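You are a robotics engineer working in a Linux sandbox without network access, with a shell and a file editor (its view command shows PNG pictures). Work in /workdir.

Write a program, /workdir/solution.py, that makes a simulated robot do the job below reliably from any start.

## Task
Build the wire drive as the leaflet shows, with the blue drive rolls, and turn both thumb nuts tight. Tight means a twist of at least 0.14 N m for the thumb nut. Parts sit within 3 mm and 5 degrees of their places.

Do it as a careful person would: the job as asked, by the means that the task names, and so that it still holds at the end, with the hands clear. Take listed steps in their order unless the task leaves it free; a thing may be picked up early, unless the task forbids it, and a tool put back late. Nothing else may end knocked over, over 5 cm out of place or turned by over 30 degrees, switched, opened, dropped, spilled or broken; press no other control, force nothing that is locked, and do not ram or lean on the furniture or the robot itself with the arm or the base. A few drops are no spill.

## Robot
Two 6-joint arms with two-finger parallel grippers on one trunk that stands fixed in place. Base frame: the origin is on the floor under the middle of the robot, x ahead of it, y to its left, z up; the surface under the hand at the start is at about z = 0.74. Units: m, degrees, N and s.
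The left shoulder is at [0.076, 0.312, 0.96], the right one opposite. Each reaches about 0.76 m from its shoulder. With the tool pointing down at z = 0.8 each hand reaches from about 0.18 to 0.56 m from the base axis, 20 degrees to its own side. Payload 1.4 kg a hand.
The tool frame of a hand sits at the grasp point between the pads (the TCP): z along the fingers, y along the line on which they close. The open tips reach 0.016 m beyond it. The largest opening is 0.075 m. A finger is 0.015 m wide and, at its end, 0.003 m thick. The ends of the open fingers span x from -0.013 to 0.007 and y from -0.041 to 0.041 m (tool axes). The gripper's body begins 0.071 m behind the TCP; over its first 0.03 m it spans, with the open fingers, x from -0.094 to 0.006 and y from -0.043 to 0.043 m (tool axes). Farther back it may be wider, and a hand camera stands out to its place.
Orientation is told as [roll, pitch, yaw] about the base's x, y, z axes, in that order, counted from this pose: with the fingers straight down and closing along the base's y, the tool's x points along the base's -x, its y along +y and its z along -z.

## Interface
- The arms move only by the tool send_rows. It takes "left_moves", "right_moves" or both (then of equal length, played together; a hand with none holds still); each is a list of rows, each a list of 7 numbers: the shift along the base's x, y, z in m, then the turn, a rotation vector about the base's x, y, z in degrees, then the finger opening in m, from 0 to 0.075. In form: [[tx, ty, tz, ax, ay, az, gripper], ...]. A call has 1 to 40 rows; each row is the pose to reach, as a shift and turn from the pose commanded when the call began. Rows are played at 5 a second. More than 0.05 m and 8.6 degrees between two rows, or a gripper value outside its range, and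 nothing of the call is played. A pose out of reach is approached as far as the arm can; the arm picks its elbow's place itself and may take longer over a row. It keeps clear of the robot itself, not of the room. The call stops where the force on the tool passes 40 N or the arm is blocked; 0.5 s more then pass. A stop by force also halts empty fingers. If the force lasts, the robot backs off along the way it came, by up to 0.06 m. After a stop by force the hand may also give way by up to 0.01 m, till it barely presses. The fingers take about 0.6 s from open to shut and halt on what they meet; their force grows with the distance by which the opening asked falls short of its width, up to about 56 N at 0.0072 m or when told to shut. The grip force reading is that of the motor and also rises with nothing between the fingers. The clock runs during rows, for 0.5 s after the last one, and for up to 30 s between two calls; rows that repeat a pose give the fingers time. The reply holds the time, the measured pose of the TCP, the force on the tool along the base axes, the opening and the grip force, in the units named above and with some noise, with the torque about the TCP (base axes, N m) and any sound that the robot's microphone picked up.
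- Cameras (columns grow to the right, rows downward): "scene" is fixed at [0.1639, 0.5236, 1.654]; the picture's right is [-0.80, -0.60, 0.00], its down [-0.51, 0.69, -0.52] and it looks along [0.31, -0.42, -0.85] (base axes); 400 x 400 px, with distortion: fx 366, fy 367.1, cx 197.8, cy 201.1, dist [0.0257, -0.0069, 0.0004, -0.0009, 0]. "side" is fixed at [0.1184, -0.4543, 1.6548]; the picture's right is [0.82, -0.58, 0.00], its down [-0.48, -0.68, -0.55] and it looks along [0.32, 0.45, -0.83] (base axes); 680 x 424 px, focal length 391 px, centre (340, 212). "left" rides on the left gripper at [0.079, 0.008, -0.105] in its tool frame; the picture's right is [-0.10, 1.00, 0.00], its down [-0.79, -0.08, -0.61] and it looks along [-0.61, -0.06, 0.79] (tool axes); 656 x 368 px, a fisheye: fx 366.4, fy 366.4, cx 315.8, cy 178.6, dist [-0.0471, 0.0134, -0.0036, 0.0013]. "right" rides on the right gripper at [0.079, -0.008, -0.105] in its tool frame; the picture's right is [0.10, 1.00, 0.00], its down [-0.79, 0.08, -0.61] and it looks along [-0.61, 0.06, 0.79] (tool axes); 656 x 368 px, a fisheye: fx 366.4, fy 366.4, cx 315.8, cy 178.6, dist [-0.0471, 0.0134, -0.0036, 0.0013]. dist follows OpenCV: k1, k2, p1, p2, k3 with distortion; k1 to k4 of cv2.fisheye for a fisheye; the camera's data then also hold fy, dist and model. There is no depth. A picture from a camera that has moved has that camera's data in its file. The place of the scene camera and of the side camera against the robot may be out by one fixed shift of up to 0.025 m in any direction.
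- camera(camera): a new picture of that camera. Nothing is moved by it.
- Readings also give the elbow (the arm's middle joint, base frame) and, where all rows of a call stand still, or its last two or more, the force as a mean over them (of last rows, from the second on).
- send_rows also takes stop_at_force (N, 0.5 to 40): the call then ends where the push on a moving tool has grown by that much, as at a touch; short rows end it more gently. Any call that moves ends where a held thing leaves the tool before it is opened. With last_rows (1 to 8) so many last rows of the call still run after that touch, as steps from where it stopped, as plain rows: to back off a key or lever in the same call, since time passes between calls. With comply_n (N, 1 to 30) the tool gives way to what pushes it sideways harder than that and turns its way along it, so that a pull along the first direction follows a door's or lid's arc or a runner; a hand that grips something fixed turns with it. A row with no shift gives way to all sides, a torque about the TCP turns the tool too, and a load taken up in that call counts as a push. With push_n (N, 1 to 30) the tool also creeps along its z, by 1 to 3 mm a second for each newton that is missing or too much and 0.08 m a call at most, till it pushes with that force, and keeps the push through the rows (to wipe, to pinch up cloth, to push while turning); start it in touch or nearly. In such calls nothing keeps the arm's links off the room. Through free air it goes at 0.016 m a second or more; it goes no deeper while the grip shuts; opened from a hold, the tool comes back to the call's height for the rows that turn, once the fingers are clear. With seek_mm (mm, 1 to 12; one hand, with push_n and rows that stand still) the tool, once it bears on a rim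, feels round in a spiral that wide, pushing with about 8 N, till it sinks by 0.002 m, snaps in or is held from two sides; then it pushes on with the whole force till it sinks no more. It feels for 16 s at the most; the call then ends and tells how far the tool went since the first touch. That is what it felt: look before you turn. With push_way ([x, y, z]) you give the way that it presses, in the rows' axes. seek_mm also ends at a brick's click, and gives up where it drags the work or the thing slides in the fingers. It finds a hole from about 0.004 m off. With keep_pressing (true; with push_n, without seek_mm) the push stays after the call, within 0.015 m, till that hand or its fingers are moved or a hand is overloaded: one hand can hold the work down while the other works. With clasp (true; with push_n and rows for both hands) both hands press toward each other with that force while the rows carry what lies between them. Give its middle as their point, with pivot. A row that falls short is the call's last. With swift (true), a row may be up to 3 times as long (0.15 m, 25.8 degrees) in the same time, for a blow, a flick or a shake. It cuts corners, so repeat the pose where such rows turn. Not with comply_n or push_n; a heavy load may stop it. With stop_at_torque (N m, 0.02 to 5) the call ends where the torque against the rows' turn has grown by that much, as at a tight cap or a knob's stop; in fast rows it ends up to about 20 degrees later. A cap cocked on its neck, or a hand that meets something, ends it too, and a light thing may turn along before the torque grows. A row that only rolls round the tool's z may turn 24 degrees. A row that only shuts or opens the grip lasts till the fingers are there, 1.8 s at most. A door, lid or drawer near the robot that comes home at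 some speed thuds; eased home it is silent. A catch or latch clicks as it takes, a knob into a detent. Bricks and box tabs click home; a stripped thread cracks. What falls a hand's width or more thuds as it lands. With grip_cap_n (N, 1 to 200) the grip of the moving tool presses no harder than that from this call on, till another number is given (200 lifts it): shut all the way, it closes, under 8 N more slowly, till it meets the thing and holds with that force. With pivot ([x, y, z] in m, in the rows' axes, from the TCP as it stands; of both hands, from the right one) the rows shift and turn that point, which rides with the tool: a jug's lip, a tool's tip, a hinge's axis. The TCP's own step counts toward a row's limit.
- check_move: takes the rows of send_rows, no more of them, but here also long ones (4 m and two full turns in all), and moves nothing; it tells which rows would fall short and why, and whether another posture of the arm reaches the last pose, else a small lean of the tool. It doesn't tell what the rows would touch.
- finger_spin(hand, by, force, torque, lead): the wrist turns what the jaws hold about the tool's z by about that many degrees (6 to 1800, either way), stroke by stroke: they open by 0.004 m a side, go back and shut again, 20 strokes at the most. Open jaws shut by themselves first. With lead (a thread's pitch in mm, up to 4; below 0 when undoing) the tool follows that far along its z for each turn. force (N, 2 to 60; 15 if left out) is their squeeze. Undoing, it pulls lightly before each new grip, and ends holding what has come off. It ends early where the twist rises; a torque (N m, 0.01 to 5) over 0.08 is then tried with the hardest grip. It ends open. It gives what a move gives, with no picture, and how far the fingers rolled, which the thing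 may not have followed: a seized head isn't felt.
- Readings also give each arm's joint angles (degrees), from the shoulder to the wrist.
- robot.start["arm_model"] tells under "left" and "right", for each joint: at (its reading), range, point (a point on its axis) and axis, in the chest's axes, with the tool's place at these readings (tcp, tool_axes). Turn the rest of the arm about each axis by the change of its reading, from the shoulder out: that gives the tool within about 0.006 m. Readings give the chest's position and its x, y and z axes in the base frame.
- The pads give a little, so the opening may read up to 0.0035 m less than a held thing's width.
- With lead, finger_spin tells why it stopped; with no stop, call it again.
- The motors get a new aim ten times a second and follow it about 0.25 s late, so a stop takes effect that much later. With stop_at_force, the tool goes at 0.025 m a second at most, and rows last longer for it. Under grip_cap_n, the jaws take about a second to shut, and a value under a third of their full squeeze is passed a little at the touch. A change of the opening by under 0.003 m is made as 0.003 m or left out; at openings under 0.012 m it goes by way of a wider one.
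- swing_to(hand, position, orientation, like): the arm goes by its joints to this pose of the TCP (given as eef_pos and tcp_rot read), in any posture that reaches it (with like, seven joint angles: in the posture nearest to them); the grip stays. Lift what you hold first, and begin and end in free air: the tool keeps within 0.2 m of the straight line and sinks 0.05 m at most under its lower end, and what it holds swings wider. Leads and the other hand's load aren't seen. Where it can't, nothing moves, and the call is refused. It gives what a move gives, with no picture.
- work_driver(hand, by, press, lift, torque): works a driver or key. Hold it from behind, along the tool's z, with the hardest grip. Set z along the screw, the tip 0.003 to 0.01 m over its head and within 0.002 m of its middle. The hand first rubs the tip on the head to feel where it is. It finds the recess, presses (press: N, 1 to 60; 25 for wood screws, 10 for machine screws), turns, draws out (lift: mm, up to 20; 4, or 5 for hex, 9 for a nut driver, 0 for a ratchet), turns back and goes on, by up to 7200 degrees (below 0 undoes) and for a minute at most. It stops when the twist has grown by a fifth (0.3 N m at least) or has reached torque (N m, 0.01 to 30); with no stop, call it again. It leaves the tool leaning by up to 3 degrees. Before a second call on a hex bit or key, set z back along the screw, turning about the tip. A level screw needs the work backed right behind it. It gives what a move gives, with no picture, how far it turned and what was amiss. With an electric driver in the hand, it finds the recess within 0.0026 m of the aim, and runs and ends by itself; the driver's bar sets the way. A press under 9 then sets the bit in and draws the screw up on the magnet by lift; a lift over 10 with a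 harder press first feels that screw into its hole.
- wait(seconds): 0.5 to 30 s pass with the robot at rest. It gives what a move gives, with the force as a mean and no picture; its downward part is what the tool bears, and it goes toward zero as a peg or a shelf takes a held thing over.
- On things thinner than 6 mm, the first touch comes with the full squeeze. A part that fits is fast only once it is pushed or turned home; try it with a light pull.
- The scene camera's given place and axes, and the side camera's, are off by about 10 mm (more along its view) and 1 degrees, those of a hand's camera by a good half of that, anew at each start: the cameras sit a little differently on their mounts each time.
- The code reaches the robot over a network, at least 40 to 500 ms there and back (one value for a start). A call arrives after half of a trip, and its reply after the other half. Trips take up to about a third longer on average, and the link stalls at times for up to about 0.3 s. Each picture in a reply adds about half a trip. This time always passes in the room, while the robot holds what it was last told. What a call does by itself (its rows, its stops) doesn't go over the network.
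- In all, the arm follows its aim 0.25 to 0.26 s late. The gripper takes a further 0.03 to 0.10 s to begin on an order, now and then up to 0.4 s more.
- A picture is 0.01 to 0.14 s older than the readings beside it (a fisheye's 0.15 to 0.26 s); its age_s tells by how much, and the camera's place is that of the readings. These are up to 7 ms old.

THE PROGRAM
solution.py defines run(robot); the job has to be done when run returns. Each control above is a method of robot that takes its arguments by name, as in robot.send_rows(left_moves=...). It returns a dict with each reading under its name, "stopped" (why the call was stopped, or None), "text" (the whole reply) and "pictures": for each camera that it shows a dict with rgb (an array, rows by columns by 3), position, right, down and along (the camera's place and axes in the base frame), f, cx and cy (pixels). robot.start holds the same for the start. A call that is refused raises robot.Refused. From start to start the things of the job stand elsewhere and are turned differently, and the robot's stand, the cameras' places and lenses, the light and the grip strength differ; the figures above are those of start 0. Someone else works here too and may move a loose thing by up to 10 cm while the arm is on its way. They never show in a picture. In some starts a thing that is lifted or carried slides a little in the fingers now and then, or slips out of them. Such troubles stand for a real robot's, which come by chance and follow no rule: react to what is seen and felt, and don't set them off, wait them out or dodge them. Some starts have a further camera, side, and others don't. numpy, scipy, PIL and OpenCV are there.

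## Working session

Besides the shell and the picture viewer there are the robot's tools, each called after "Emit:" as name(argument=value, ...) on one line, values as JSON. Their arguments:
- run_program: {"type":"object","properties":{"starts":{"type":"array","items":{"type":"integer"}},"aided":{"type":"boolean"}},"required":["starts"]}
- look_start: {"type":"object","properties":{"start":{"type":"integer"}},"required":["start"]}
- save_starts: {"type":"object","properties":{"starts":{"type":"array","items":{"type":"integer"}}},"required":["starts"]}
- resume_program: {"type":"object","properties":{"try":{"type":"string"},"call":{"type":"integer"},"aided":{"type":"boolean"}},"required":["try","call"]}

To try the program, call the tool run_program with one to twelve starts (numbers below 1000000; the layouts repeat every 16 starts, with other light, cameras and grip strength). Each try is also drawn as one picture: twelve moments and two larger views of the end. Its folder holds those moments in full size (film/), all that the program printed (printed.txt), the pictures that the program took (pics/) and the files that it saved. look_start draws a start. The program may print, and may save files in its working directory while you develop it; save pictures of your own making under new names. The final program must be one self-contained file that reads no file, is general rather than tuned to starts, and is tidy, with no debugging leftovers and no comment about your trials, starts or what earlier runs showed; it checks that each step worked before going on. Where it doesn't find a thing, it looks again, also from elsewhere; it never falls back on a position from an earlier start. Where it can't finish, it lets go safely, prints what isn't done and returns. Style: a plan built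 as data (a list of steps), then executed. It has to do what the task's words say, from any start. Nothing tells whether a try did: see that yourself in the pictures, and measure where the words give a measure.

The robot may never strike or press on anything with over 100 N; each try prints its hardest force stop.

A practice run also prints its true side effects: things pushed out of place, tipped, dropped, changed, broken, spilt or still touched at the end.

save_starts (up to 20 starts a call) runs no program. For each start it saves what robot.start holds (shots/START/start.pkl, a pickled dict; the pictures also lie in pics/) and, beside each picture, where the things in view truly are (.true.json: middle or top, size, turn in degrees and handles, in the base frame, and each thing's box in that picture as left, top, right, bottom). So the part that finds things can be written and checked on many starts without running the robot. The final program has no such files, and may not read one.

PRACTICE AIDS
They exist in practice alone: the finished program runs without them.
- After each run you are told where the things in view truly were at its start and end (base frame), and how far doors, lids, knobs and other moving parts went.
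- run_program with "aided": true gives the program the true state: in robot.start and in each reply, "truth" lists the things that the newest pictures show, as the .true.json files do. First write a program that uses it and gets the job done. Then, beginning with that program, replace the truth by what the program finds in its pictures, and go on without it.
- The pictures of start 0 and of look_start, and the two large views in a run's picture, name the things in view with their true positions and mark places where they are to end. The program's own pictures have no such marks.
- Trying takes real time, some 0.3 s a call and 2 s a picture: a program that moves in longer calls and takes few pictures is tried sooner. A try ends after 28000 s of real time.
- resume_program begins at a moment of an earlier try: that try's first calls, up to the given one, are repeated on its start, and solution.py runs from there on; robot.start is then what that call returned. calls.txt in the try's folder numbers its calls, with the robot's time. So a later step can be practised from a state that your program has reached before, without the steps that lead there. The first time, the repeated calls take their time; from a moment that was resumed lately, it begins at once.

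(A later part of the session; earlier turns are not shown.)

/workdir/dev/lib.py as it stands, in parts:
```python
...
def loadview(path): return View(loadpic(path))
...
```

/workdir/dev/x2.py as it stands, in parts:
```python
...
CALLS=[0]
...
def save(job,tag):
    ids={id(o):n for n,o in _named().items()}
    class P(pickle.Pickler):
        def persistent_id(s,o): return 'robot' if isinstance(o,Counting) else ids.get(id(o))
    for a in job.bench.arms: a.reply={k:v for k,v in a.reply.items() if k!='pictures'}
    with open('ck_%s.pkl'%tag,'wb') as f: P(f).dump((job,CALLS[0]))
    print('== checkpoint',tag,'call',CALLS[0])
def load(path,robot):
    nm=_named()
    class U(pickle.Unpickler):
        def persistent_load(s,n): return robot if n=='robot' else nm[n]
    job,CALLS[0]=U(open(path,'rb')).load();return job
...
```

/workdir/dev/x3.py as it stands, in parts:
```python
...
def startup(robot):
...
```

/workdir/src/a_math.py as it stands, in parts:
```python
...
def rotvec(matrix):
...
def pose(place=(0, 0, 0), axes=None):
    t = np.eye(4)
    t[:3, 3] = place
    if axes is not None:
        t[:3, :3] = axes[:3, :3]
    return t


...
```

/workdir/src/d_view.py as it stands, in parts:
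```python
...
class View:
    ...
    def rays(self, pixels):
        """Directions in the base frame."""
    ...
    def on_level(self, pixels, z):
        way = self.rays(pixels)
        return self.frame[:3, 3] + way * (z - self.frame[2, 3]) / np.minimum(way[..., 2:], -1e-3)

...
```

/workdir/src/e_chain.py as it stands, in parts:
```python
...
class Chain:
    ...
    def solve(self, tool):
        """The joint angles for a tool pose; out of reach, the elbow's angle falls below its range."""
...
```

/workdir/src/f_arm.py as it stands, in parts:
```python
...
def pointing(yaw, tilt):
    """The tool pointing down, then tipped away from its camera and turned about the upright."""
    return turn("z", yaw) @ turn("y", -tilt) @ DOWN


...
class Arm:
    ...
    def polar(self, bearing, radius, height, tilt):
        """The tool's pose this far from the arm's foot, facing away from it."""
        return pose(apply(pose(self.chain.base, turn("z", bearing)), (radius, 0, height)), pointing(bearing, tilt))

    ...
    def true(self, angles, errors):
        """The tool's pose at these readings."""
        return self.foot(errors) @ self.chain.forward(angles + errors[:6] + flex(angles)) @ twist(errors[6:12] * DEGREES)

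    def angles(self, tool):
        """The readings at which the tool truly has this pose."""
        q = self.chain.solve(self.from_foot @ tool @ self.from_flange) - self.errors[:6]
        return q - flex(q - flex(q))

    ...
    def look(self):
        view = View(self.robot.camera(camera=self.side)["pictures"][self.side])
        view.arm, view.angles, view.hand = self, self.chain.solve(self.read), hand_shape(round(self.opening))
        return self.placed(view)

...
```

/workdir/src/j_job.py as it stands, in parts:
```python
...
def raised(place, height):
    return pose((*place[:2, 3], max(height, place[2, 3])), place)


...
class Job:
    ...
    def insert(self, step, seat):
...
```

```bash
cd /workdir; cat dev/x1.py dev/x2.py dev/x3.py dev/data.py dev/t_plan.py dev/lib.py solution.py; ls dev src runs | head -120
```

```text
from t_plan import *
N=[0]
def snap(view,items,tag,scale=2):
    N[0]+=1;cv2.imwrite('s%02d_%s.png'%(N[0],tag),draw(view,items,scale))
def d6(a,b): return untwist(inv(a)@b)/DEGREES
def calibrate_all(robot):
    arms=[Arm(robot,n,robot.start) for n in ('left','right')];B=Bench(arms)
    for guess in plate_guesses([View(robot.start['pictures']['scene'])]):
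        arm=min(arms,key=lambda a:norm(guess[:2,3]-a.chain.base[:2]));yaw=bearing(arm,guess[:3,3]);r=norm(guess[:2,3]-arm.chain.base[:2])
        tilt=np.clip(math.degrees(math.atan2(r-200,290))-27,0,35)
        arm.go(pose(apply(pose(arm.chain.base,turn('z',yaw)),(280,0,990)),pointing(yaw,tilt)))
        v=arm.look();f=search(v,PLATE,[guess@turn('z',a+b) for a in (0,180) for b in (-8,0,8)],70,belief(30,6),count=6)
        print('first',f.score,f.place[:3,3],heading(f.place),lean(f.place))
        if f.score>0.4: break
    B.add_sight(v,f)
    for arm in sorted(arms,key=lambda a:a is not arm):
        c=B.plate[:3,3];y=bearing(arm,c)
        for dy,tilt,dist in ((0,20,300),(-60,10,250),(-20,0,230),(60,15,250),(0,35,270)):
            T=viewpoint(c,y+dy,tilt,dist)
            if strain(arm,T)>=1: print('skip',dy,tilt);continue
            arm.go(T);v=arm.look();f=search(v,PLATE,[B.plate],60,belief(10,3));print(arm.side,dy,tilt,round(f.score,2),d6(B.plate,f.place),T[:3,3])
            if f.score>0.4: B.add_sight(v,f)
        print(arm.errors,B.plate[:3,3],heading(B.plate));arm.go(arm.home)
    for arm,ang,seen,w in B.sights: print(untwist(seen@inv(arm.true(ang,arm.errors))@B.plate)/DEGREES)
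    return B
def up(T,z): return pose((*T[:2,3],max(z,T[2,3])),T)
def pick(B,thing,way):
    _,arm,grip,width,goal=way;k=thing.kind
    rise=k.height+14-apply(grip,(7,0,16))[2]
    T=shift(0,0,rise)@thing.place@grip
    arm.settle(up(arm.aim,TRAVEL_HEIGHT),up(T,TRAVEL_HEIGHT),T,opening=75)
    v=arm.look();others=B.solids(thing);yaws=np.arange(0,k.period,k.period/4) if k.round and k.period else (0,)
    f=search(v,k.shape,[thing.place@turn('z',a) for a in yaws],30,belief((6,6,2),(0.3,0.3,8)),others)
    print('seen',k.name,round(f.score,2),d6(thing.place,f.place));snap(v,[(k.shape,f.place)],'pre')
    if k.round: grip=turn('z',heading(thing.place)-heading(f.place))@grip;goal=goal@turn('z',heading(f.place)-heading(thing.place))
    P=upright(f.place);G=P@grip
    arm.settle(shift(0,0,rise)@G,G,opening=width+14,step=12)
    print('at grasp',d6(G,arm.tool))
    v=arm.look();f2=fit([v],k.shape,P,belief(1.0,(0.3,0.3,2)),others);print('again',round(f2.score,2),d6(P,f2.place));snap(v,[(k.shape,f2.place)],'at')
    arm.grip(0);print('closed',arm.opening,arm.reply[arm.side+'_gripper_force'],d6(G,arm.tool))
    held=inv(arm.tool)@upright(f2.place);held[1,3]-=apply(held,(*k.hold,k.floors[0]))[1]
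    B.loose.remove(thing)
    return held,goal
def hover(B,arm,k,held,goal,rise,tag='hov',extra=()):
    T=shift(0,0,rise)@goal@inv(held)
    arm.settle(*extra,T)
    v=arm.look();h=fit([v],k.shape,v.tool@held,belief((1.5,1.5,1.0),(1.0,1.0,3)),B.assembly())
    p=fit([v],PLATE,B.plate,belief(1.5,0.3),B.assembly()[1:]+[(k.shape,h.place)])
    print(tag,'tool err',(arm.tool[:3,3]-T[:3,3]),'held',round(h.score,2),d6(v.tool@held,h.place),'sd',np.sqrt(np.diag(inv(h.information+belief(9,9))))/DEGREES,'plate',round(p.score,2),d6(B.plate,p.place))
    snap(v,[(k.shape,h.place)]+B.assembly(p.place),tag)
    return inv(v.tool)@h.place,p.place
def lower(arm,a,b,n,amp,tail=(0.9,-0.7,0,0)):
    rows=[between(a,b,(i+1)/n) for i in range(n)]+[b]*len(tail)
    return arm.play(rows,np.r_[amp*(-1.0)**np.arange(n),tail])
def logged(f):
    def run(robot):
        import contextlib,traceback
        with open('out.txt','w',buffering=1) as o, contextlib.redirect_stdout(o):
            try: f(robot)
            except Exception: traceback.print_exc(file=o)
    return run
from x1 import *
import io
def layout(): return int(os.getcwd().split('start')[-1].split('_')[0])%16
def fmt(x): return ('%.2f'%x) if isinstance(x,(float,np.floating)) else str(x)
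def note(self,tag,*a):
    B=self.bench;T='[%d %.0fs]'%(CALLS[0],self.arm.reply['time_s'] if self.arm else 0)
    if tag=='spot':
        v,f,th,reach=a;print(T,'spot',th.kind.name,reach,fmt(f.score),d6(th.place,f.place));snap(v,[(th.kind.shape,f.place)],'spot')
    elif tag=='sight':
        v,h,p=a;print(T,'sight held',fmt(h.score),d6(v.tool@self.held,h.place),'plate',fmt(p.score),d6(B.plate,p.place));snap(v,[(self.kind.shape,h.place)]+B.assembly(p.place),'sight')
    elif tag=='check':
        v,f,p,st,seat=a;print(T,'CHECK',st.label,fmt(f.score),d6(p.place@seat,f.place),'plate',fmt(p.score));snap(v,[(st.kind.shape,f.place)]+B.assembly(p.place),'check')
    else: print(T,tag,*map(fmt,a))
Job.note=note
CALLS=[0]
class Counting:
    def __init__(s,r): s._r=r
    def __getattr__(s,n):
        x=getattr(s._r,n)
        if n in('start','Refused'): return x
        def f(**k):
            CALLS[0]+=1;o=x(**k)
            if o.get('stopped') or any(w in o['text'] for w in ('out of reach','ound','click','thud','crack')): print('   !!',CALLS[0],n,o.get('stopped'),[l for l in o['text'].split('\n') if not l.startswith(('left_','right_','chest','time'))])
            return o
        return f
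import lib as _lib
def _named(): return {n:o for n,o in vars(_lib).items() if isinstance(o,(Kind,Shape))}
def save(job,tag):
    ids={id(o):n for n,o in _named().items()}
    class P(pickle.Pickler):
        def persistent_id(s,o): return 'robot' if isinstance(o,Counting) else ids.get(id(o))
    for a in job.bench.arms: a.reply={k:v for k,v in a.reply.items() if k!='pictures'}
    with open('ck_%s.pkl'%tag,'wb') as f: P(f).dump((job,CALLS[0]))
    print('== checkpoint',tag,'call',CALLS[0])
def load(path,robot):
    nm=_named()
    class U(pickle.Unpickler):
        def persistent_load(s,n): return robot if n=='robot' else nm[n]
    job,CALLS[0]=U(open(path,'rb')).load();return job
def calibrate_all(robot):
    arms=[Arm(robot,n,robot.start) for n in ('left','right')];B=Bench(arms)
    for guess in plate_guesses([View(robot.start['pictures']['scene'])]):
        arm=min(arms,key=lambda a:norm(guess[:2,3]-a.chain.base[:2]));yaw=bearing(arm,guess[:3,3]);r=norm(guess[:2,3]-arm.chain.base[:2])
        tilt=np.clip(math.degrees(math.atan2(r-200,290))-27,0,35)
        arm.go(pose(apply(pose(arm.chain.base,turn('z',yaw)),(280,0,990)),pointing(yaw,tilt)))
        v=arm.look();f=search(v,PLATE,[nearer(v,guess,k)@turn('z',a+b) for a in (0,180) for b in (-8,0,8) for k in (0.9,1,1.1)],70,belief(30,6),count=6)
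        f=fit([v],PLATE,f.place,belief(30,6))
        print('first',f.score,f.place[:3,3],heading(f.place),lean(f.place))
        if f.score>0.3: break
    B.add_sight(v,f)
    for arm in sorted(arms,key=lambda a:a is not arm):
        c=B.plate[:3,3];y=bearing(arm,c)
        cands=[viewpoint(c,y+dy,tilt,dist) for dy in range(-75,76,15) for tilt in (0,10,20,30,38) for dist in (230,260,300)]
        cands=[T for T in cands if strain(arm,T)<0.85 and T[2,3]>865];done=[]
        if not cands: continue
        for i in range(5):
            T=max(cands,key=lambda T:min(norm((arm.angles(T)-q)*(2,2,1,1,1,0.5)) for q in done)) if done else min(cands,key=lambda T:strain(arm,T)+abs(arm.angles(T)[5])/100-T[2,3]/200)
            done.append(arm.angles(T))
            arm.go(T);v=arm.look();f=search(v,PLATE,[B.plate],60,belief(10,3));print(arm.side,round(f.score,2),d6(B.plate,f.place),done[-1].round())
            if f.score>0.3: B.add_sight(v,f)
        print(arm.errors,B.plate[:3,3],heading(B.plate));arm.go(raised(arm.aim,900),arm.home)
    print('res',np.array([untwist(seen@inv(arm.true(ang,arm.errors))@B.plate)/DEGREES for arm,ang,seen,w in B.sights]).std(0))
    return B
from x2 import *
def find_plate(J,start):
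    B=J.bench;views=[View(start['pictures']['scene'])]
    for guess in plate_guesses(views):
        arm=min(B.arms,key=lambda a:norm(guess[:2,3]-a.chain.base[:2]));r=norm(guess[:2,3]-arm.chain.base[:2])
        J.use(arm)
        arm.go(arm.polar(bearing(arm,guess[:3,3]),280,990,np.clip(math.degrees(math.atan2(r-200,290))-27,0,35)))
        v=arm.look();f=search(v,PLATE,[nearer(v,guess,k)@turn('z',a+b) for a in (0,180) for b in (-8,0,8) for k in (0.9,1,1.1)],70,belief(30,6),count=6)
        f=fit([v],PLATE,f.place,belief(30,6));J.views.append(v)
        print('first',f.score,f.place[:3,3],heading(f.place),lean(f.place))
        if f.score>0.3: B.add_sight(v,f);return
def calibrate(J,arm):
    B=J.bench;c=B.plate[:3,3];y=bearing(arm,c)
    cands=[viewpoint(c,y+dy,tilt,dist) for dy in range(-75,76,15) for tilt in (0,10,20,30,38) for dist in (230,260,300)]
    cands=[T for T in cands if strain(arm,T)<0.8 and T[2,3]>875]
    if not cands: return
    J.use(arm);done=[min(cands,key=lambda T:strain(arm,T)+abs(arm.angles(T)[5])/100-T[2,3]/200)]
    for i in range(4): done.append(max(cands,key=lambda T:min(norm((arm.angles(T)-arm.angles(D))*(2,2,1,1,1,0.5)) for D in done)))
    for T in done[:1]+sorted(done[1:],key=lambda T:arm.angles(T)[5]):
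        arm.go(T);v=arm.look();f=search(v,PLATE,[B.plate],60,belief(10,3));print(arm.side,round(f.score,2),d6(B.plate,f.place),arm.angles(T).round());J.views.append(v)
        if f.score>0.3: B.add_sight(v,f)
    print(arm.errors,B.plate[:3,3],heading(B.plate))
def covered(B,view,tool,cells):
    eye=view.frame[:3,3];ok=view.inside(view.project(cells),15)&(norm(cells-eye,axis=1)<500)&(apply(inv(view.frame),cells)[:,2]>0)
    for s,p in [(hand_shape(75),tool)]+B.assembly():
        ok[ok]=~s.hides(apply(inv(p),eye),apply(inv(p),cells[ok]),4)
    return ok
def tour(J,arm,cells,seen,others):
    import copy
    B=J.bench;lens=copy.copy(J.views[0]);c=[]
    for a in [arm]+others:
        for b in range(-120,121,12):
            for r,z,t in ((290,990,-10),(330,990,3),(420,965,8)):
                T=a.polar(b,r,z,t)
                if -50<=b*a.outward<=100 and strain(a,T)<0.95 or abs(b)<=100 and r==290 and b*a.outward>=-20:
                    lens.frame=T@a.mount;c.append((a,T,covered(B,lens,T,cells)))
    out=[];seen=seen.copy()
    for i in range(12):
        a,T,m=max(c,key=lambda x:(x[2]*0.25**seen).sum())
        g=(m*0.25**seen).sum()/len(cells)
        if g<0.03: break
        seen=seen+m;out.append((a,T))
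    return sorted([T for a,T in out if a is arm],key=lambda T:bearing(arm,T[:3,3])*arm.outward)
def startup(robot):
    J=Job(Bench([Arm(robot,n,robot.start) for n in ('left','right')]));J.views=[];B=J.bench
    find_plate(J,robot.start)
    cells=apply(B.plate,[(x,y,TABLE+10) for x in range(-460,461,20) for y in range(-220,281,20)])
    r=np.min([norm(cells[:,:2]-a.chain.base[:2],axis=1) for a in B.arms],0);cells=cells[(r<720)&(r>170)]
    arms=sorted(B.arms,key=lambda a:a is not J.arm)
    for i,arm in enumerate(arms):
        calibrate(J,arm)
        seen=sum(covered(B,v,v.tool,cells)*1 for v in J.views)
        for T in tour(J,arm,cells,seen,arms[i+1:]):
            J.use(arm);arm.go(T);J.views.append(arm.look());print('survey',arm.side,T[:3,3],arm.angles(T).round())
    seen=sum(covered(B,v,v.tool,cells)*1 for v in J.views);print('cover',np.bincount(seen)/len(seen),arm.reply['time_s'])
    print('res',np.array([untwist(s@inv(a.true(ang,a.errors))@B.plate)/DEGREES for a,ang,s,w in B.sights]).std(0))
    for v in J.views:
        v.arm.placed(v);v._tensor=v._maps=None
    return J
from x2 import *
STARTS=[32,33,34,35,36,37,38,39,41,42,43,44,45,46,47]
def data(s):
    f=sorted(glob.glob(f'/workdir/runs/*_start{s}/ck_s.pkl'))[-1];J=load(f,None);tr,start=pickle.load(open(f.replace('ck_s','truth'),'rb'))
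    L=truth_things(tr);P=plate_of(s);C=J.bench.plate@inv(P)
    for t in L:
        if t.kind is BLUE_ROLL and min(norm(apply(P,(x,y,-50))-t.place[:3,3]) for x,y in ((265,-40),(190,35)))<3: t.kind=YELLOW_ROLL
        t.place=C@t.place
    lf=[t for t in tr if t['name']=='leaflet']
    for v in J.views: v.tints=None
    return J,L,(C@pose(np.array(lf[0]['centre'])*1000,turn('z',lf[0]['yaw'])) if lf else None),start
from lib import *
class R: pass
NAMES={'small gear':SMALL_GEAR,'large gear':LARGE_GEAR,'thumb nut':NUT,'middle wire guide':MIDDLE_GUIDE,'inlet guide':INLET_GUIDE,'left-hand pressure arm':LEFT_ARM,'right-hand pressure arm':RIGHT_ARM,'tensioner':TENSIONER,'drive roll':BLUE_ROLL}
def truth_things(lst):
    out={}
    for t in lst:
        if t['name'] not in NAMES: continue
        k=NAMES[t['name']];s=k.shape.skin;c=(s.min(0)+s.max(0))/2
        if k is TENSIONER: c=np.array([0,29.2,12])
        T=pose(np.array(t['centre'])*1000,turn('z',t['yaw']))@shift(-c[0],-c[1],0);T[2,3]=t['foot_top_z'][0]*1000
        out[(t['name'],tuple(t['centre']))]=Thing(k,T)
    return list(out.values())
def truth_of(s):
    L=truth_of0(s);R=[t for t in L if t.kind is BLUE_ROLL]
    for a in R:
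        for b in R:
            if a is not b and abs(norm(a.place[:3,3]-b.place[:3,3])-106.07)<1.5 and abs(heading(a.place)-heading(b.place))<0.1: a.kind=YELLOW_ROLL
    for a in R:
        if a.kind is BLUE_ROLL and abs(wrap(heading(a.place),45))<0.01: a.kind=YELLOW_ROLL
    return L
def truth_of0(s):
    return truth_things(sum((json.load(open(f))['things'] for f in glob.glob(f'/workdir/shots/{s}/pics/*.true.json')),[]))
SEATS=[(SMALL_GEAR,shift(*SMALL_PIN,0))]+[(k,shift(*p,z)) for k,z in ((LARGE_GEAR,0),(BLUE_ROLL,8.3),(NUT,20.3)) for p in STUDS]+[(MIDDLE_GUIDE,shift(0,0,-6.5)),(INLET_GUIDE,shift(*INLET_POCKET,-6.5)),(LEFT_ARM,shift(*ARM_PINS[0],0)),(RIGHT_ARM,shift(*ARM_PINS[1],0))]+[(TENSIONER,shift(*p,0)) for p in SIDE_PINS]
if __name__=='__main__':
    P=pickle.load(open('dev/plates.pkl','rb'))
    for s in map(int,sys.argv[1:]):
        d=startpkl(s);B=Bench([Arm(None,n,d) for n in ('left','right')]);B.plate=upright(P[s]);B.plate[2,3]=790;B.loose=truth_of(s)
        print('---',s,B.plate[:3,3],heading(B.plate))
        for k,seat in SEATS:
            t0=time.time();best=None
            for th in B.loose:
                if th.kind is k:
                    w=B.carries(th,B.plate@seat)
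                    if w and (best is None or w[0][0]<best[0][0]): best=(w[0],th,len(w))
            if best:
                (c,a,g,wd,goal),th,n=best;print(k.name,th.place[:2,3],a.side,round(c,2),n,'tilt',round(180-lean(g)),wd,a.angles(th.place@g).round(),a.angles(goal@g).round(),round(time.time()-t0,1));B.loose.remove(th)
            else: print(k.name,'NONE',[t.place[:2,3] for t in B.loose if t.kind is k])
            B.fitted.append(Thing(k,seat))
def true_plate(s):
    Y=[t for t in truth_of(s) if t.kind is YELLOW_ROLL]
    if len(Y)<2: return None
    for a,b in (Y,Y[::-1]):
        P=a.place@shift(-265,40,0)
        if norm(apply(P,(190,35,0))[:2]-b.place[:2,3])<2: P[2,3]=a.place[2,3]+50;return P
def plate_of(s):
    l=s%16
    for k in (l,l+32):
        P=true_plate(k)
        if P is not None: return P
    return pose((503,-50 if l==4 else 50,790),turn('z',-90))
import glob,os,json,sys,pickle,time
_src=sorted(glob.glob('/workdir/src/*.py'))
for _f in _src: exec(compile(open(_f).read(),_f,'exec'))
np.set_printoptions(precision=2,suppress=True,linewidth=170)
def loadpic(path):
    p=json.load(open(path+'.json'));p['rgb']=cv2.imread(path+'.png')[:,:,::-1].copy();return p
def loadview(path): return View(loadpic(path))
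def draw(view,items,scale=2,crop=None,flip=True,gain=1.0):
    im=cv2.resize(np.clip(view.rgb[:,:,::-1]*float(gain),0,255).astype('uint8'),None,fx=scale,fy=scale,interpolation=cv2.INTER_CUBIC)
    cols=[(0,255,255),(255,0,255),(255,255,0),(0,0,255),(0,255,0)];allp=[]
    for i,(s,T) in enumerate(items):
        _,px,_,_=outline(view,s,T,[x for j,x in enumerate(items) if j!=i]);allp.append(px)
        for u,v in (px+0.5)*scale-0.5: 
            im[int(round(v)),int(round(u))]=cols[i%5]
            if scale>2: im[int(round(v)):int(round(v))+2,int(round(u)):int(round(u))+2]=cols[i%5]
    if crop:
        c=view.project(apply(items[0][1],items[0][0].centre))*scale;w,h=crop[0]*scale,crop[1]*scale
        im=cv2.getRectSubPix(im,(int(w),int(h)),(float(round(c[0]))+0.5,float(round(c[1]))+0.5))
    return im[::-1,::-1].copy() if flip and view.fisheye else im
def mont(path,ims,cols,labels=None):
    ims=[i.copy() for i in ims]
    if labels:
        for i,l in zip(ims,labels): cv2.putText(i,str(l),(3,13),0,0.45,(255,255,255),1)
    h=max(i.shape[0] for i in ims);w=max(i.shape[1] for i in ims)
    ims=[np.pad(i,((0,h-i.shape[0]),(0,w-i.shape[1]),(0,0))) for i in ims]
    while len(ims)%cols: ims.append(np.zeros_like(ims[0]))
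    cv2.imwrite(path,np.vstack([np.hstack(ims[i:i+cols]) for i in range(0,len(ims),cols)]))
def calibrate(make,P,free,obs,sigmas=(1.5,1,1,0.8,0.8),prior=None,poseprior=None):
    """obs: list of [view,place,others]; each has its own 6-dof pose. Fits the free dimension parameters."""
    P=dict(P);P0=dict(P)
    for sigma in sigmas:
        cache={};n=len(free)
        def shapes(v):
            a=getattr(v,'arg',())
            if a not in cache: cache[a]=make(P,*a),[make({**P,k:P[k]+1e-3},*a) for k in free]
            return cache[a]
        H=np.eye(n)/9.0;g=-np.array([P[k]-P0[k] for k in free])/9.0;keep=[]
        for k,w in (prior or {}).items(): i=free.index(k);H[i,i]+=w;g[i]-=w*(P[k]-P0[k])
        for o in obs:
            vs,T,others=o[:3];vs=vs if isinstance(vs,list) else [vs]
            A=np.zeros((6+n,6+n));b=np.zeros(6+n)
            for v in vs:
                S,Sd=shapes(v);pts,px,nr,sc=outline(v,S,T,others)
                if len(pts)<4: continue
                C=inv(v.frame)@T;eye=inv(C)[:3,3];allp,_=S.edges(eye)
                d={tuple(p):i for i,p in enumerate(allp)};idx=[d[tuple(p)] for p in pts]
                off,w=v.candidates(px,nr,math.ceil(2.5*sigma));w=w*np.exp(-off**2/2/sigma**2);tot=w.sum(1);miss=(w*off).sum(1)/(tot+1e-9)
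                tr=tot/(tot+0.15)*np.minimum(sc*S.step,5)/(12*sigma**2);seen=apply(C,pts)
                sl=np.stack([((v.pixels(seen+0.01*C[:3,k])-px)*nr).sum(1) for k in range(3)],1)*100
                cols=[]
                for s in Sd:
                    e=s.edges(eye)[0]
                    cols.append(((e[idx]-pts)*sl).sum(1)*1e3 if len(e)==len(allp) else np.zeros(len(pts)))
                J=np.hstack([sl,cross(pts,sl),np.array(cols).T]);A+=(J.T*tr)@J;b+=J.T@(tr*miss)
            A[:6,:6]+=belief(20,10) if poseprior is None else poseprior
            if len(o)>3: b[:6]-=poseprior@untwist(inv(o[3])@T)
            K=np.linalg.solve(A[:6,:6],np.c_[A[:6,6:],b[:6]]);H+=A[6:,6:]-A[6:,:6]@K[:,:n];g+=b[6:]-A[6:,:6]@K[:,n];keep.append(K)
        d=np.linalg.solve(H,g)
        for k,x in zip(free,d): P[k]+=x
        for o,K in zip(obs,keep): o[1]=o[1]@twist(K[:,n]-K[:,:n]@d)
    print(', '.join(f'{k}={P[k]:.2f}({s:.2f})' for k,s in zip(free,np.sqrt(np.diag(inv(H))))))
    return P
def rpy(e): return turn('z',e[2])@turn('y',e[1])@turn('x',e[0])@DOWN
def toolpose(o,n): return pose(np.array(o[n+'_eef_pos'])*1000,rpy(o[n+'_tcp_rot']))
def startpkl(s): return pickle.load(open(f'/workdir/shots/{s}/start.pkl','rb'))
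def mount_old(pic,tool,opening=75.0):
    """true camera pose in the tool frame"""
    v=View(pic);v.frame=inv(tool)@v.given;S=hand_shape(opening);best=None
    for dz in (-14,-7,0,7,14):
        T=pose(v.frame[:3,2]*dz)
        for sc,a,b in best_slides(v,S,T,(),50,2):
            f=fit([v],S,pose(T[:3,3]+(v.rays(b)-v.rays(a))*110),belief(7,0.35),expected=np.eye(4),sigmas=(4,3,2,1.4,1,0.8))
            if best is None or f.score>best.score: best=f
    return v.frame,inv(best.place)@v.frame,best.score
import sys; sys.path.insert(0,'/workdir/dev')
from x3 import *
import x2
@logged
def run(robot):
    truth=list(robot.start['truth']);cam=robot.camera
    class Spy(Counting):
        def camera(s,**k):
            CALLS[0]+=1;o=cam(**k);truth.extend(o['truth']);return o
    t0=time.time();start=robot.start;robot=Spy(robot)
    J=startup(robot);save(J,'s');pickle.dump((truth,start),open('truth.pkl','wb'));print('real',time.time()-t0,time.process_time())
dev:
__pycache__
arm0.pkl
arm1.pkl
ba0.py
cal_32.pkl
cal_33.pkl
cal_34.pkl
cal_35.pkl
cal_36.pkl
cal_37.pkl
cal_38.pkl
cal_39.pkl
crop.py
data.py
det_32.pkl
det_43.pkl
ex.py
fing0.pkl
geo.py
kin.py
lib.py
m_arm.py
m_fing.py
m_parts.py
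m_plate.py
mont.py
plate0.pkl
plate1.pkl
plates.pkl
r5.py
t_cal.py
t_cal2.py
t_cal3.py
t_cal4.py
t_col.py
t_det.py
t_leaf.py
t_mount.py
t_plan.py
x1.py
x2.py
x3.py

runs:
002_start1
003_start1
004_start1
005_start1
006_start1
006_start10
007_start1
008_start1
009_start1
010_start1
011_start1
012_start1
013_start1
013_start18
014_start1
015_start1
015_start17
016_start0
016_start1
017_start0
017_start1
018_start0
018_start1
018_start4
019_start4
020_start4
021_start4
022_start4
023_start4
024_start4
025_start32
025_start33
025_start34
025_start35
025_start36
025_start37
025_start38
025_start39
027_start35
027_start40
027_start41
027_start42
027_start43
027_start44
027_start45
027_start46
027_start47

src:
a_math.py
b_shape.py
c_hand.py
c_parts.py
d_kinds.py
d_view.py
e_chain.py
f_arm.py
g_find.py
h_bench.py
j_job.py
```

```bash
cd /workdir; python3 -c "
import cv2,numpy as np
ims=[cv2.resize(cv2.imread(f'shots/{s}/pics/000_scene.png'),None,fx=2,fy=2,interpolation=cv2.INTER_CUBIC) for s in (0,8)]
cv2.imwrite('v/a.png',np.hstack(ims))
"; ls shots/8/pics shots/40/pics shots/0/pics; python3 -c "
import json
for t in json.load(open('/workdir/shots/8/pics/000_scene.true.json'))['things']: print(t)" | cut -c1-260
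```

```text
shots/0/pics:
000_left.json
000_left.png
000_left.true.json
000_right.json
000_right.png
000_right.true.json
000_scene.json
000_scene.png
000_scene.true.json
000_side.json
000_side.png
000_side.true.json

shots/40/pics:
000_left.json
000_left.png
000_left.true.json
000_right.json
000_right.png
000_right.true.json
000_scene.json
000_scene.png
000_scene.true.json
000_side.json
000_side.png
000_side.true.json

shots/8/pics:
000_left.json
000_left.png
000_left.true.json
000_right.json
000_right.png
000_right.true.json
000_scene.json
000_scene.png
000_scene.true.json
000_side.json
000_side.png
000_side.true.json
{'name': 'small gear', 'centre': [0.449, -0.149, 0.749], 'size': [0.025, 0.025, 0.018], 'yaw': -158.0, 'tilt': 0, 'foot_top_z': [0.74, 0.758], 'box': [229, 163, 239, 175]}
{'name': 'large gear', 'centre': [0.396, -0.111, 0.75], 'size': [0.04, 0.04, 0.02], 'yaw': -113.0, 'tilt': 0, 'foot_top_z': [0.74, 0.76], 'box': [203, 156, 218, 171]}
{'name': 'drive roll', 'centre': [0.24, -0.327, 0.746], 'size': [0.04, 0.04, 0.012], 'yaw': -121.0, 'tilt': 0, 'foot_top_z': [0.74, 0.752], 'box': [163, 232, 180, 249]}
{'name': 'left-hand pressure arm', 'centre': [0.659, -0.134, 0.761], 'size': [0.076, 0.056, 0.042], 'yaw': -134.0, 'tilt': 0, 'foot_top_z': [0.74, 0.782], 'box': [295, 139, 320, 163]}
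{'name': 'tensioner', 'centre': [0.348, -0.458, 0.752], 'size': [0.023, 0.075, 0.024], 'yaw': -153.0, 'tilt': 0, 'foot_top_z': [0.74, 0.764], 'box': [218, 261, 246, 290]}
{'name': 'large gear', 'centre': [0.579, -0.104, 0.75], 'size': [0.04, 0.04, 0.02], 'yaw': -118.0, 'tilt': 0, 'foot_top_z': [0.74, 0.76], 'box': [266, 141, 283, 155]}
{'name': 'drive roll', 'centre': [0.218, -0.618, 0.746], 'size': [0.04, 0.04, 0.012], 'yaw': -137.0, 'tilt': 0, 'foot_top_z': [0.74, 0.752], 'box': [183, 346, 203, 367]}
{'name': 'right-hand pressure arm', 'centre': [0.605, -0.246, 0.761], 'size': [0.076, 0.056, 0.042], 'yaw': -137.0, 'tilt': 0, 'foot_top_z': [0.74, 0.782], 'box': [294, 172, 319, 199]}
{'name': 'tensioner', 'centre': [0.35, -0.579, 0.752], 'size': [0.023, 0.075, 0.024], 'yaw': -160.0, 'tilt': 0, 'foot_top_z': [0.74, 0.764], 'box': [236, 306, 264, 340]}
{'name': 'middle wire guide', 'centre': [0.51, -0.264, 0.757], 'size': [0.024, 0.014, 0.034], 'yaw': -131.0, 'tilt': 0, 'foot_top_z': [0.74, 0.774], 'box': [266, 186, 275, 199]}
{'name': 'inlet guide', 'centre': [0.499, -0.182, 0.757], 'size': [0.043, 0.016, 0.034], 'yaw': -115.0, 'tilt': 0, 'foot_top_z': [0.74, 0.774], 'box': [252, 163, 260, 180]}
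{'name': 'thumb nut', 'centre': [0.258, -0.41, 0.747], 'size': [0.026, 0.026, 0.015], 'yaw': -165.0, 'tilt': 0, 'foot_top_z': [0.74, 0.755], 'box': [181, 260, 193, 274]}
{'name': 'thumb nut', 'centre': [0.1, -0.488, 0.747], 'size': [0.026, 0.026, 0.015], 'yaw': -139.0, 'tilt': 0, 'foot_top_z': [0.74, 0.755], 'box': [118, 306, 131, 321]}
{'name': 'drive roll', 'centre': [0.176, -0.479, 0.746], 'size': [0.04, 0.04, 0.012], 'yaw': -135.0, 'tilt': 0, 'foot_top_z': [0.74, 0.752], 'box': [149, 293, 168, 312]}
{'name': 'drive roll', 'centre': [0.282, -0.479, 0.746], 'size': [0.04, 0.04, 0.012], 'yaw': -135.0, 'tilt': 0, 'foot_top_z': [0.74, 0.752], 'box': [196, 281, 214, 300]}
```

View /workdir/v/a.png

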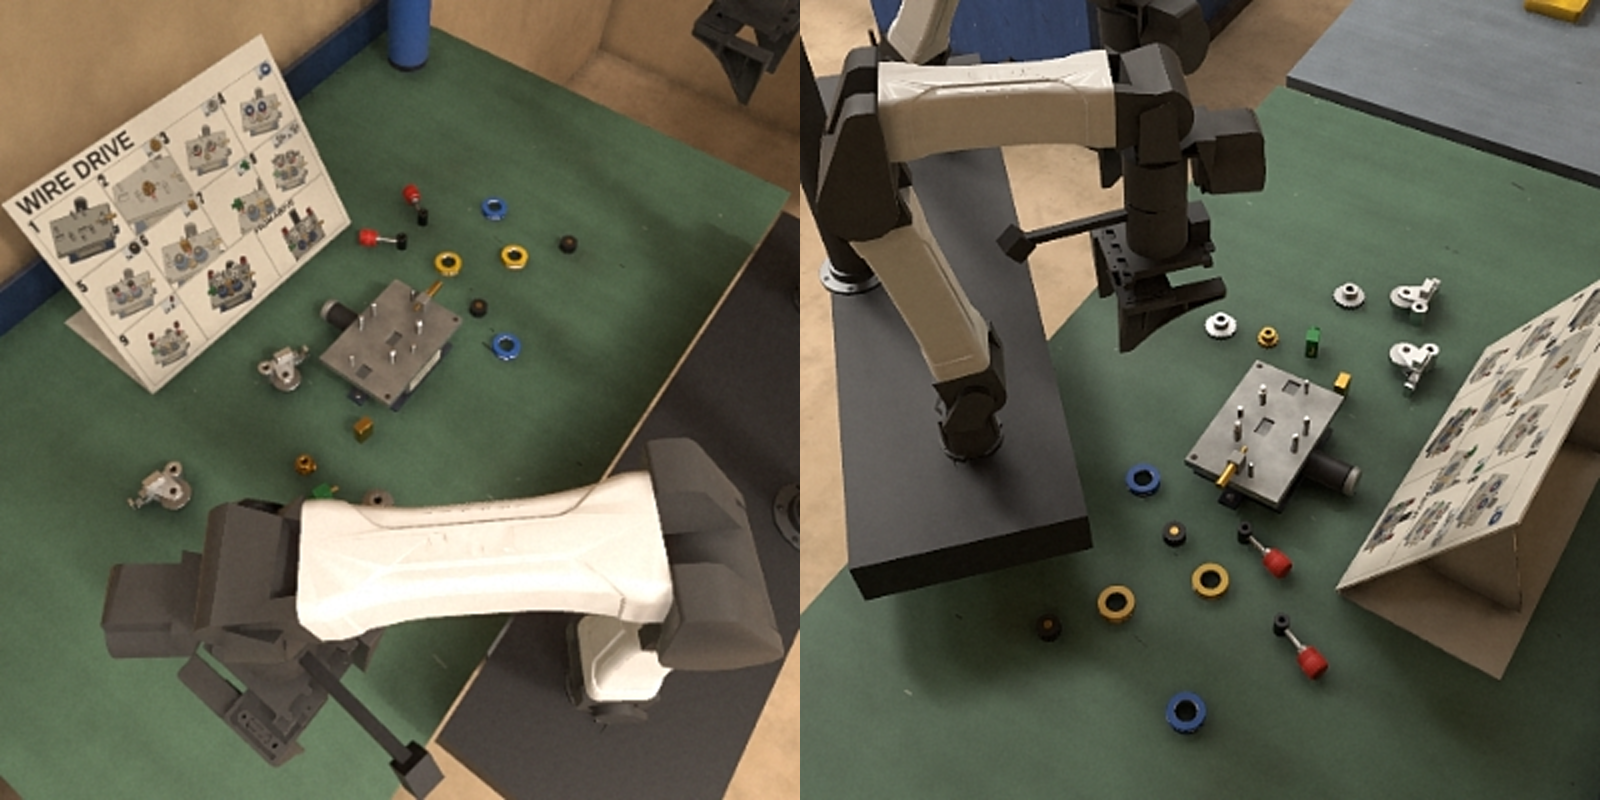

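```bash
cd /workdir; python3 -c "
import cv2,numpy as np
ims=[cv2.resize(cv2.imread(f'shots/{s}/pics/000_{c}.png'),None,fx=2,fy=2,interpolation=cv2.INTER_CUBIC) for s,c in ((8,'side'),(40,'side'))]
ims=[np.clip((i/255.)**0.7*255,0,255).astype('uint8') for i in ims]
cv2.imwrite('v/a.png',np.vstack(ims))
import json
for s in (8,40):
  for c in ('scene','side'): print(json.load(open(f'shots/{s}/pics/000_{c}.json'))['position'])
"
```

```text
[0.1422, -1.0634, 1.7933]
[0.5492, 0.5229, 1.7943]
[0.5767, 0.3853, 1.4004]
[0.0349, -1.1569, 1.6588]
```

View /workdir/v/a.png

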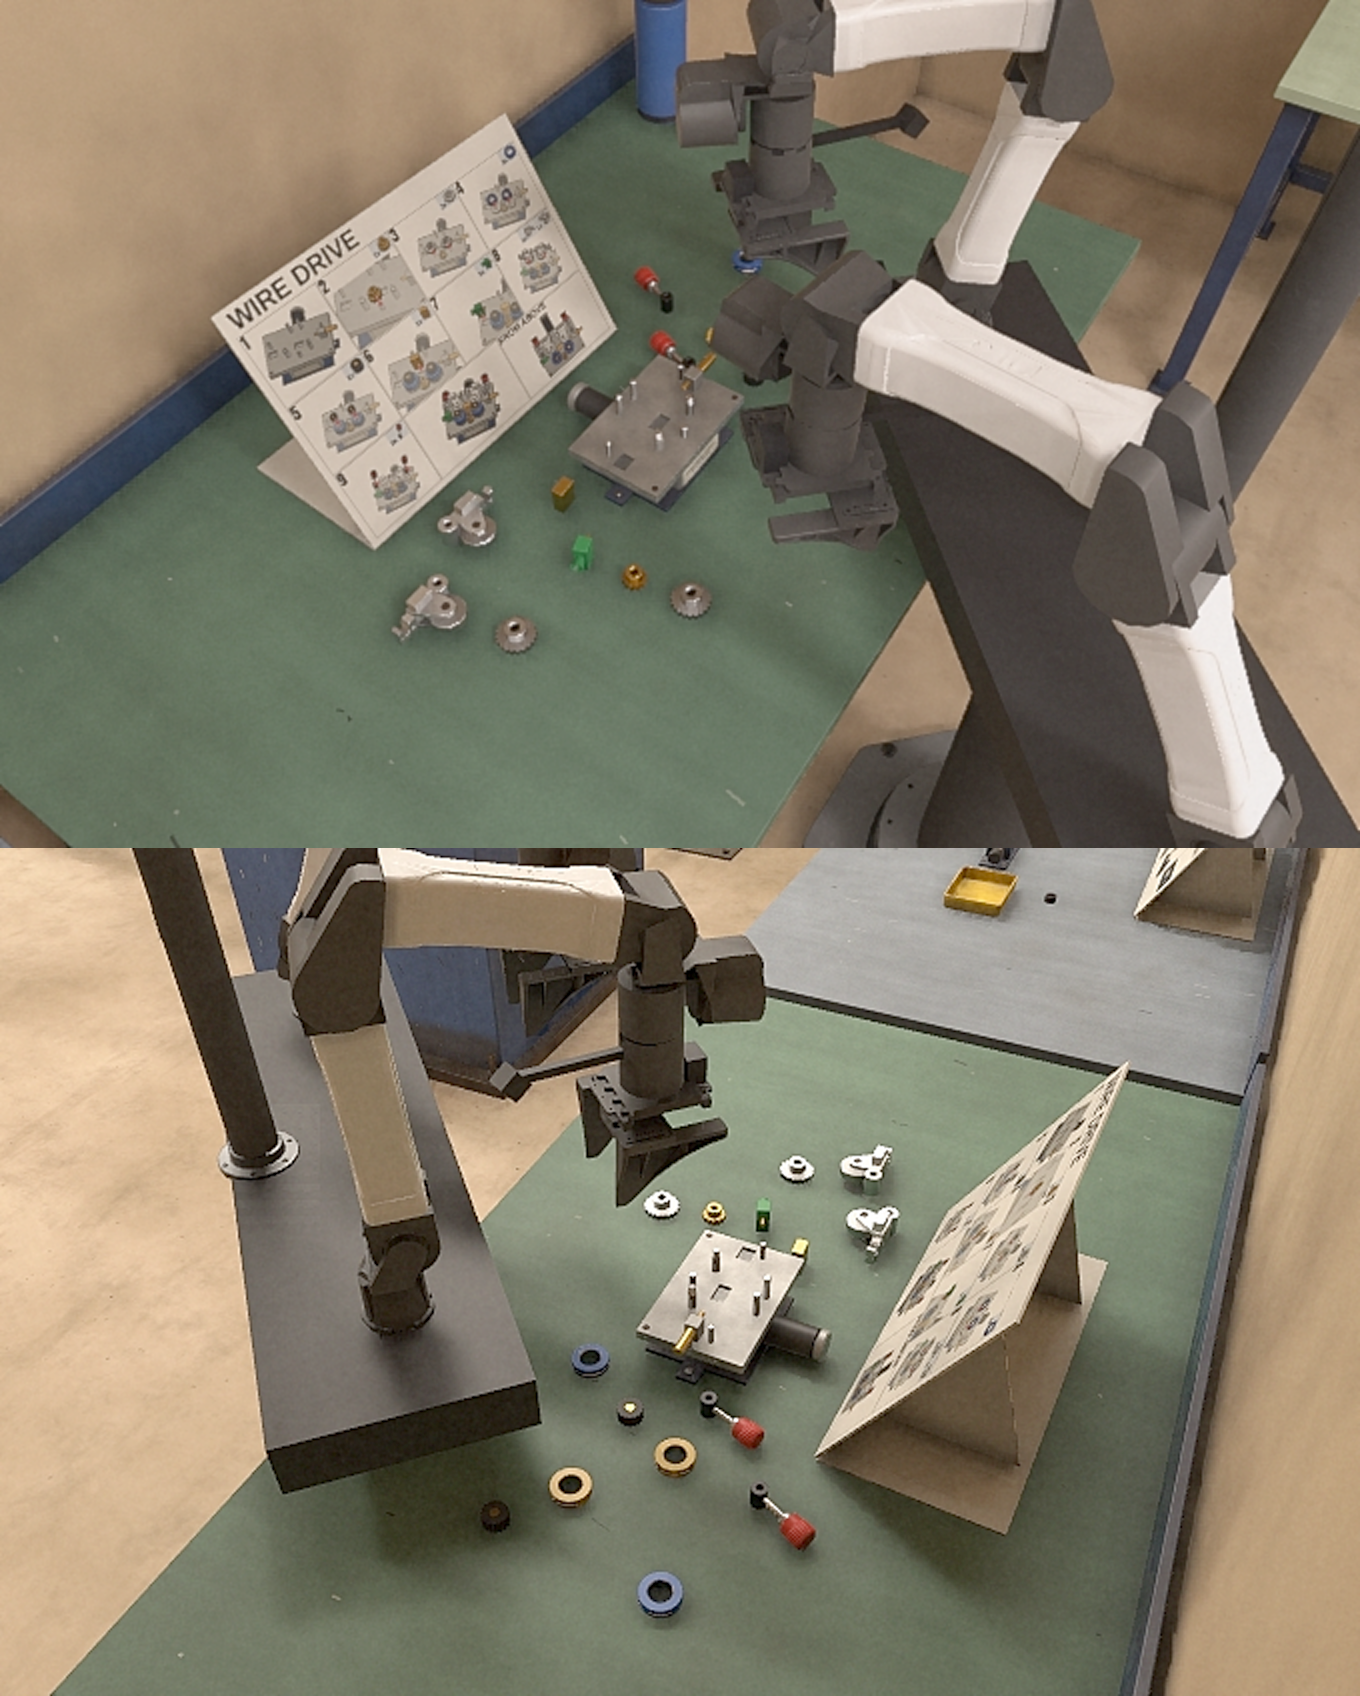

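```bash
cd /workdir/dev; cat > /tmp/p.py <<'E'
import sys; sys.path.insert(0,'/workdir/dev')
from lib import *
a=loadview('/workdir/shots/40/pics/000_side');b=loadview('/workdir/shots/8/pics/000_side');c=loadview('/workdir/shots/8/pics/000_scene')
def tri(*obs):
    A=np.zeros((3,3));r=np.zeros(3)
    for v,p in obs:
        d=v.rays(np.array(p)/2-0.25);M=np.eye(3)-np.outer(d,d);A+=M;r+=M@v.frame[:3,3]
    return np.linalg.solve(A,r)
print(tri((a,(535,1380-848)),(b,(876,409))) )
for z in (860,880,890,900):
    print(z,[a.on_level(np.array(p)/2-.25,z) for p in ((535,1380-848),(267,1450-848),(397,1310-848))],a.on_level(np.array((541,1422-848))/2-.25,z-50), c.on_level(np.array((288,517))/2,z), b.on_level(np.array((1027,260))/2,z))
E
python3 /tmp/p.py
```

```text
[ 154.3  -349.47  758.08]
860 [array([ 151.87, -445.69,  860.  ]), array([ -85.92, -445.12,  860.  ]), array([  49.12, -312.51,  860.  ])] [ 151.13 -453.95  810.  ] [ 192.41 -449.43  860.  ] [ -72.54 -459.42  860.  ]
880 [array([ 148.94, -463.5 ,  880.  ]), array([ -82.9 , -462.95,  880.  ]), array([  48.76, -333.65,  880.  ])] [ 148.39 -470.52  830.  ] [ 191.34 -462.58  880.  ] [ -59.23 -438.39  880.  ]
890 [array([ 147.48, -472.4 ,  890.  ]), array([ -81.38, -471.86,  890.  ]), array([  48.58, -344.22,  890.  ])] [ 147.02 -478.8   840.  ] [ 190.8  -469.16  890.  ] [ -52.58 -427.88  890.  ]
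900 [array([ 146.02, -481.31,  900.  ]), array([ -79.87, -480.77,  900.  ]), array([  48.4 , -354.79,  900.  ])] [ 145.65 -487.08  850.  ] [ 190.26 -475.74  900.  ] [ -45.92 -417.36  900.  ]
```

```bash
cd /workdir; cat > solution.py <<'E'
import sys; sys.path.insert(0,'/workdir/dev')
from x3 import *
import x2
@logged
def run(robot):
    truth=list(robot.start['truth']);cam=robot.camera
    class Spy(Counting):
        def camera(s,**k):
            CALLS[0]+=1;o=cam(**k);truth.extend(o['truth']);return o
    t0=time.time();start=robot.start;robot=Spy(robot)
    J=startup(robot);save(J,'s');pickle.dump((truth,start),open('truth.pkl','wb'));print('real',time.time()-t0,time.process_time())
    arm=J.bench.arms[1];J.use(arm);V=[]
    for b,r,z,t,dy in ((-60,230,990,-20,0),(-80,260,960,-24,0),(-40,250,960,-24,0),(-75,250,960,-15,-60),(-30,230,960,-15,-70)):
        T=arm.polar(b,r,z,t);T=pose(T[:3,3],pointing(b+dy,t))
        try: arm.go(T)
        except Trouble as e: print(e)
        v=arm.look();v.arm=None;v.hand=None;v.covers=[];V.append(v)
    pickle.dump(V,open('plat.pkl','wb'))
    arm.go(arm.polar(-78,280,930,0))
    def probe(*Ts):
        rows=[[*((c[:3,3]-arm.command[:3,3])/1000).tolist(),*np.degrees(rotvec(c@inv(arm.command))).tolist(),0.04] for c in Ts]
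        o=robot.check_move(right_moves=rows);return o
    print(probe(arm.command))
    for x,y in ((100,-488),(100,-470),(100,-450),(240,-327),(210,-327),(258,-410)):
        for yaw,t in ((0,0),(-15,0),(-45,0),(-78,0),(-45,-24),(-78,-24),(-15,-24),(70,0)):
            if yaw==70 and x==100: continue
            T=pose((x,y,762),pointing(yaw,t));q=arm.angles(T)
            print(x,y,yaw,t,q.round(),probe(raised(T,930),T)['text'])
E
```

```text
(no output)
```

Emit:
run_program(starts=[40], aided=true)

```text
start 40: the program ran to its end; ended at 82 s after 90 calls; force stops 0; side effects: none; picture: runs/028_start40/film.png
truly, at the start (base frame, m): small gear middle [0.449, -0.149, 0.749], turned -158.0 degrees; large gear middle [0.396, -0.111, 0.75], turned -113.0 degrees; drive roll middle [0.24, -0.327, 0.746], turned -121.0 degrees; left-hand pressure arm middle [0.659, -0.134, 0.761], turned -134.0 degrees; tensioner middle [0.348, -0.458, 0.752], turned -153.0 degrees; large gear middle [0.579, -0.104, 0.75], turned -118.0 degrees; drive roll middle [0.218, -0.618, 0.746], turned -137.0 degrees; right-hand pressure arm middle [0.605, -0.246, 0.761], turned -137.0 degrees; tensioner middle [0.35, -0.579, 0.752], turned -160.0 degrees; middle wire guide middle [0.51, -0.264, 0.757], turned -131.0 degrees; inlet guide middle [0.499, -0.182, 0.757], turned -115.0 degrees; thumb nut middle [0.258, -0.41, 0.747], turned -165.0 degrees; thumb nut middle [0.1, -0.488, 0.747], turned -139.0 degrees; drive roll middle [0.282, -0.479, 0.746], turned -135.0 degrees; drive roll middle [0.176, -0.479, 0.746], turned -135.0 degrees; leaflet middle [0.63, -0.452, 0.873], turned -137.0 degrees
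truly, at the end (base frame, m): small gear middle [0.449, -0.149, 0.749], turned -158.0 degrees; large gear middle [0.396, -0.111, 0.75], turned -113.0 degrees; drive roll middle [0.24, -0.327, 0.746], turned -121.0 degrees; left-hand pressure arm middle [0.659, -0.134, 0.761], turned -134.0 degrees; tensioner middle [0.348, -0.458, 0.752], turned -153.0 degrees; large gear middle [0.579, -0.104, 0.75], turned -118.0 degrees; drive roll middle [0.218, -0.618, 0.746], turned -137.0 degrees; right-hand pressure arm middle [0.605, -0.246, 0.761], turned -137.0 degrees; tensioner middle [0.35, -0.579, 0.752], turned -160.0 degrees; middle wire guide middle [0.51, -0.264, 0.757], turned -131.0 degrees; inlet guide middle [0.499, -0.182, 0.757], turned -115.0 degrees; thumb nut middle [0.258, -0.41, 0.747], turned -165.0 degrees; thumb nut middle [0.1, -0.488, 0.747], turned -139.0 degrees; drive roll middle [0.176, -0.479, 0.746], turned -135.0 degrees; drive roll middle [0.282, -0.479, 0.746], turned -135.0 degrees; flask cup middle [0.268, -0.988, 0.972], turned -135.0 degrees
```

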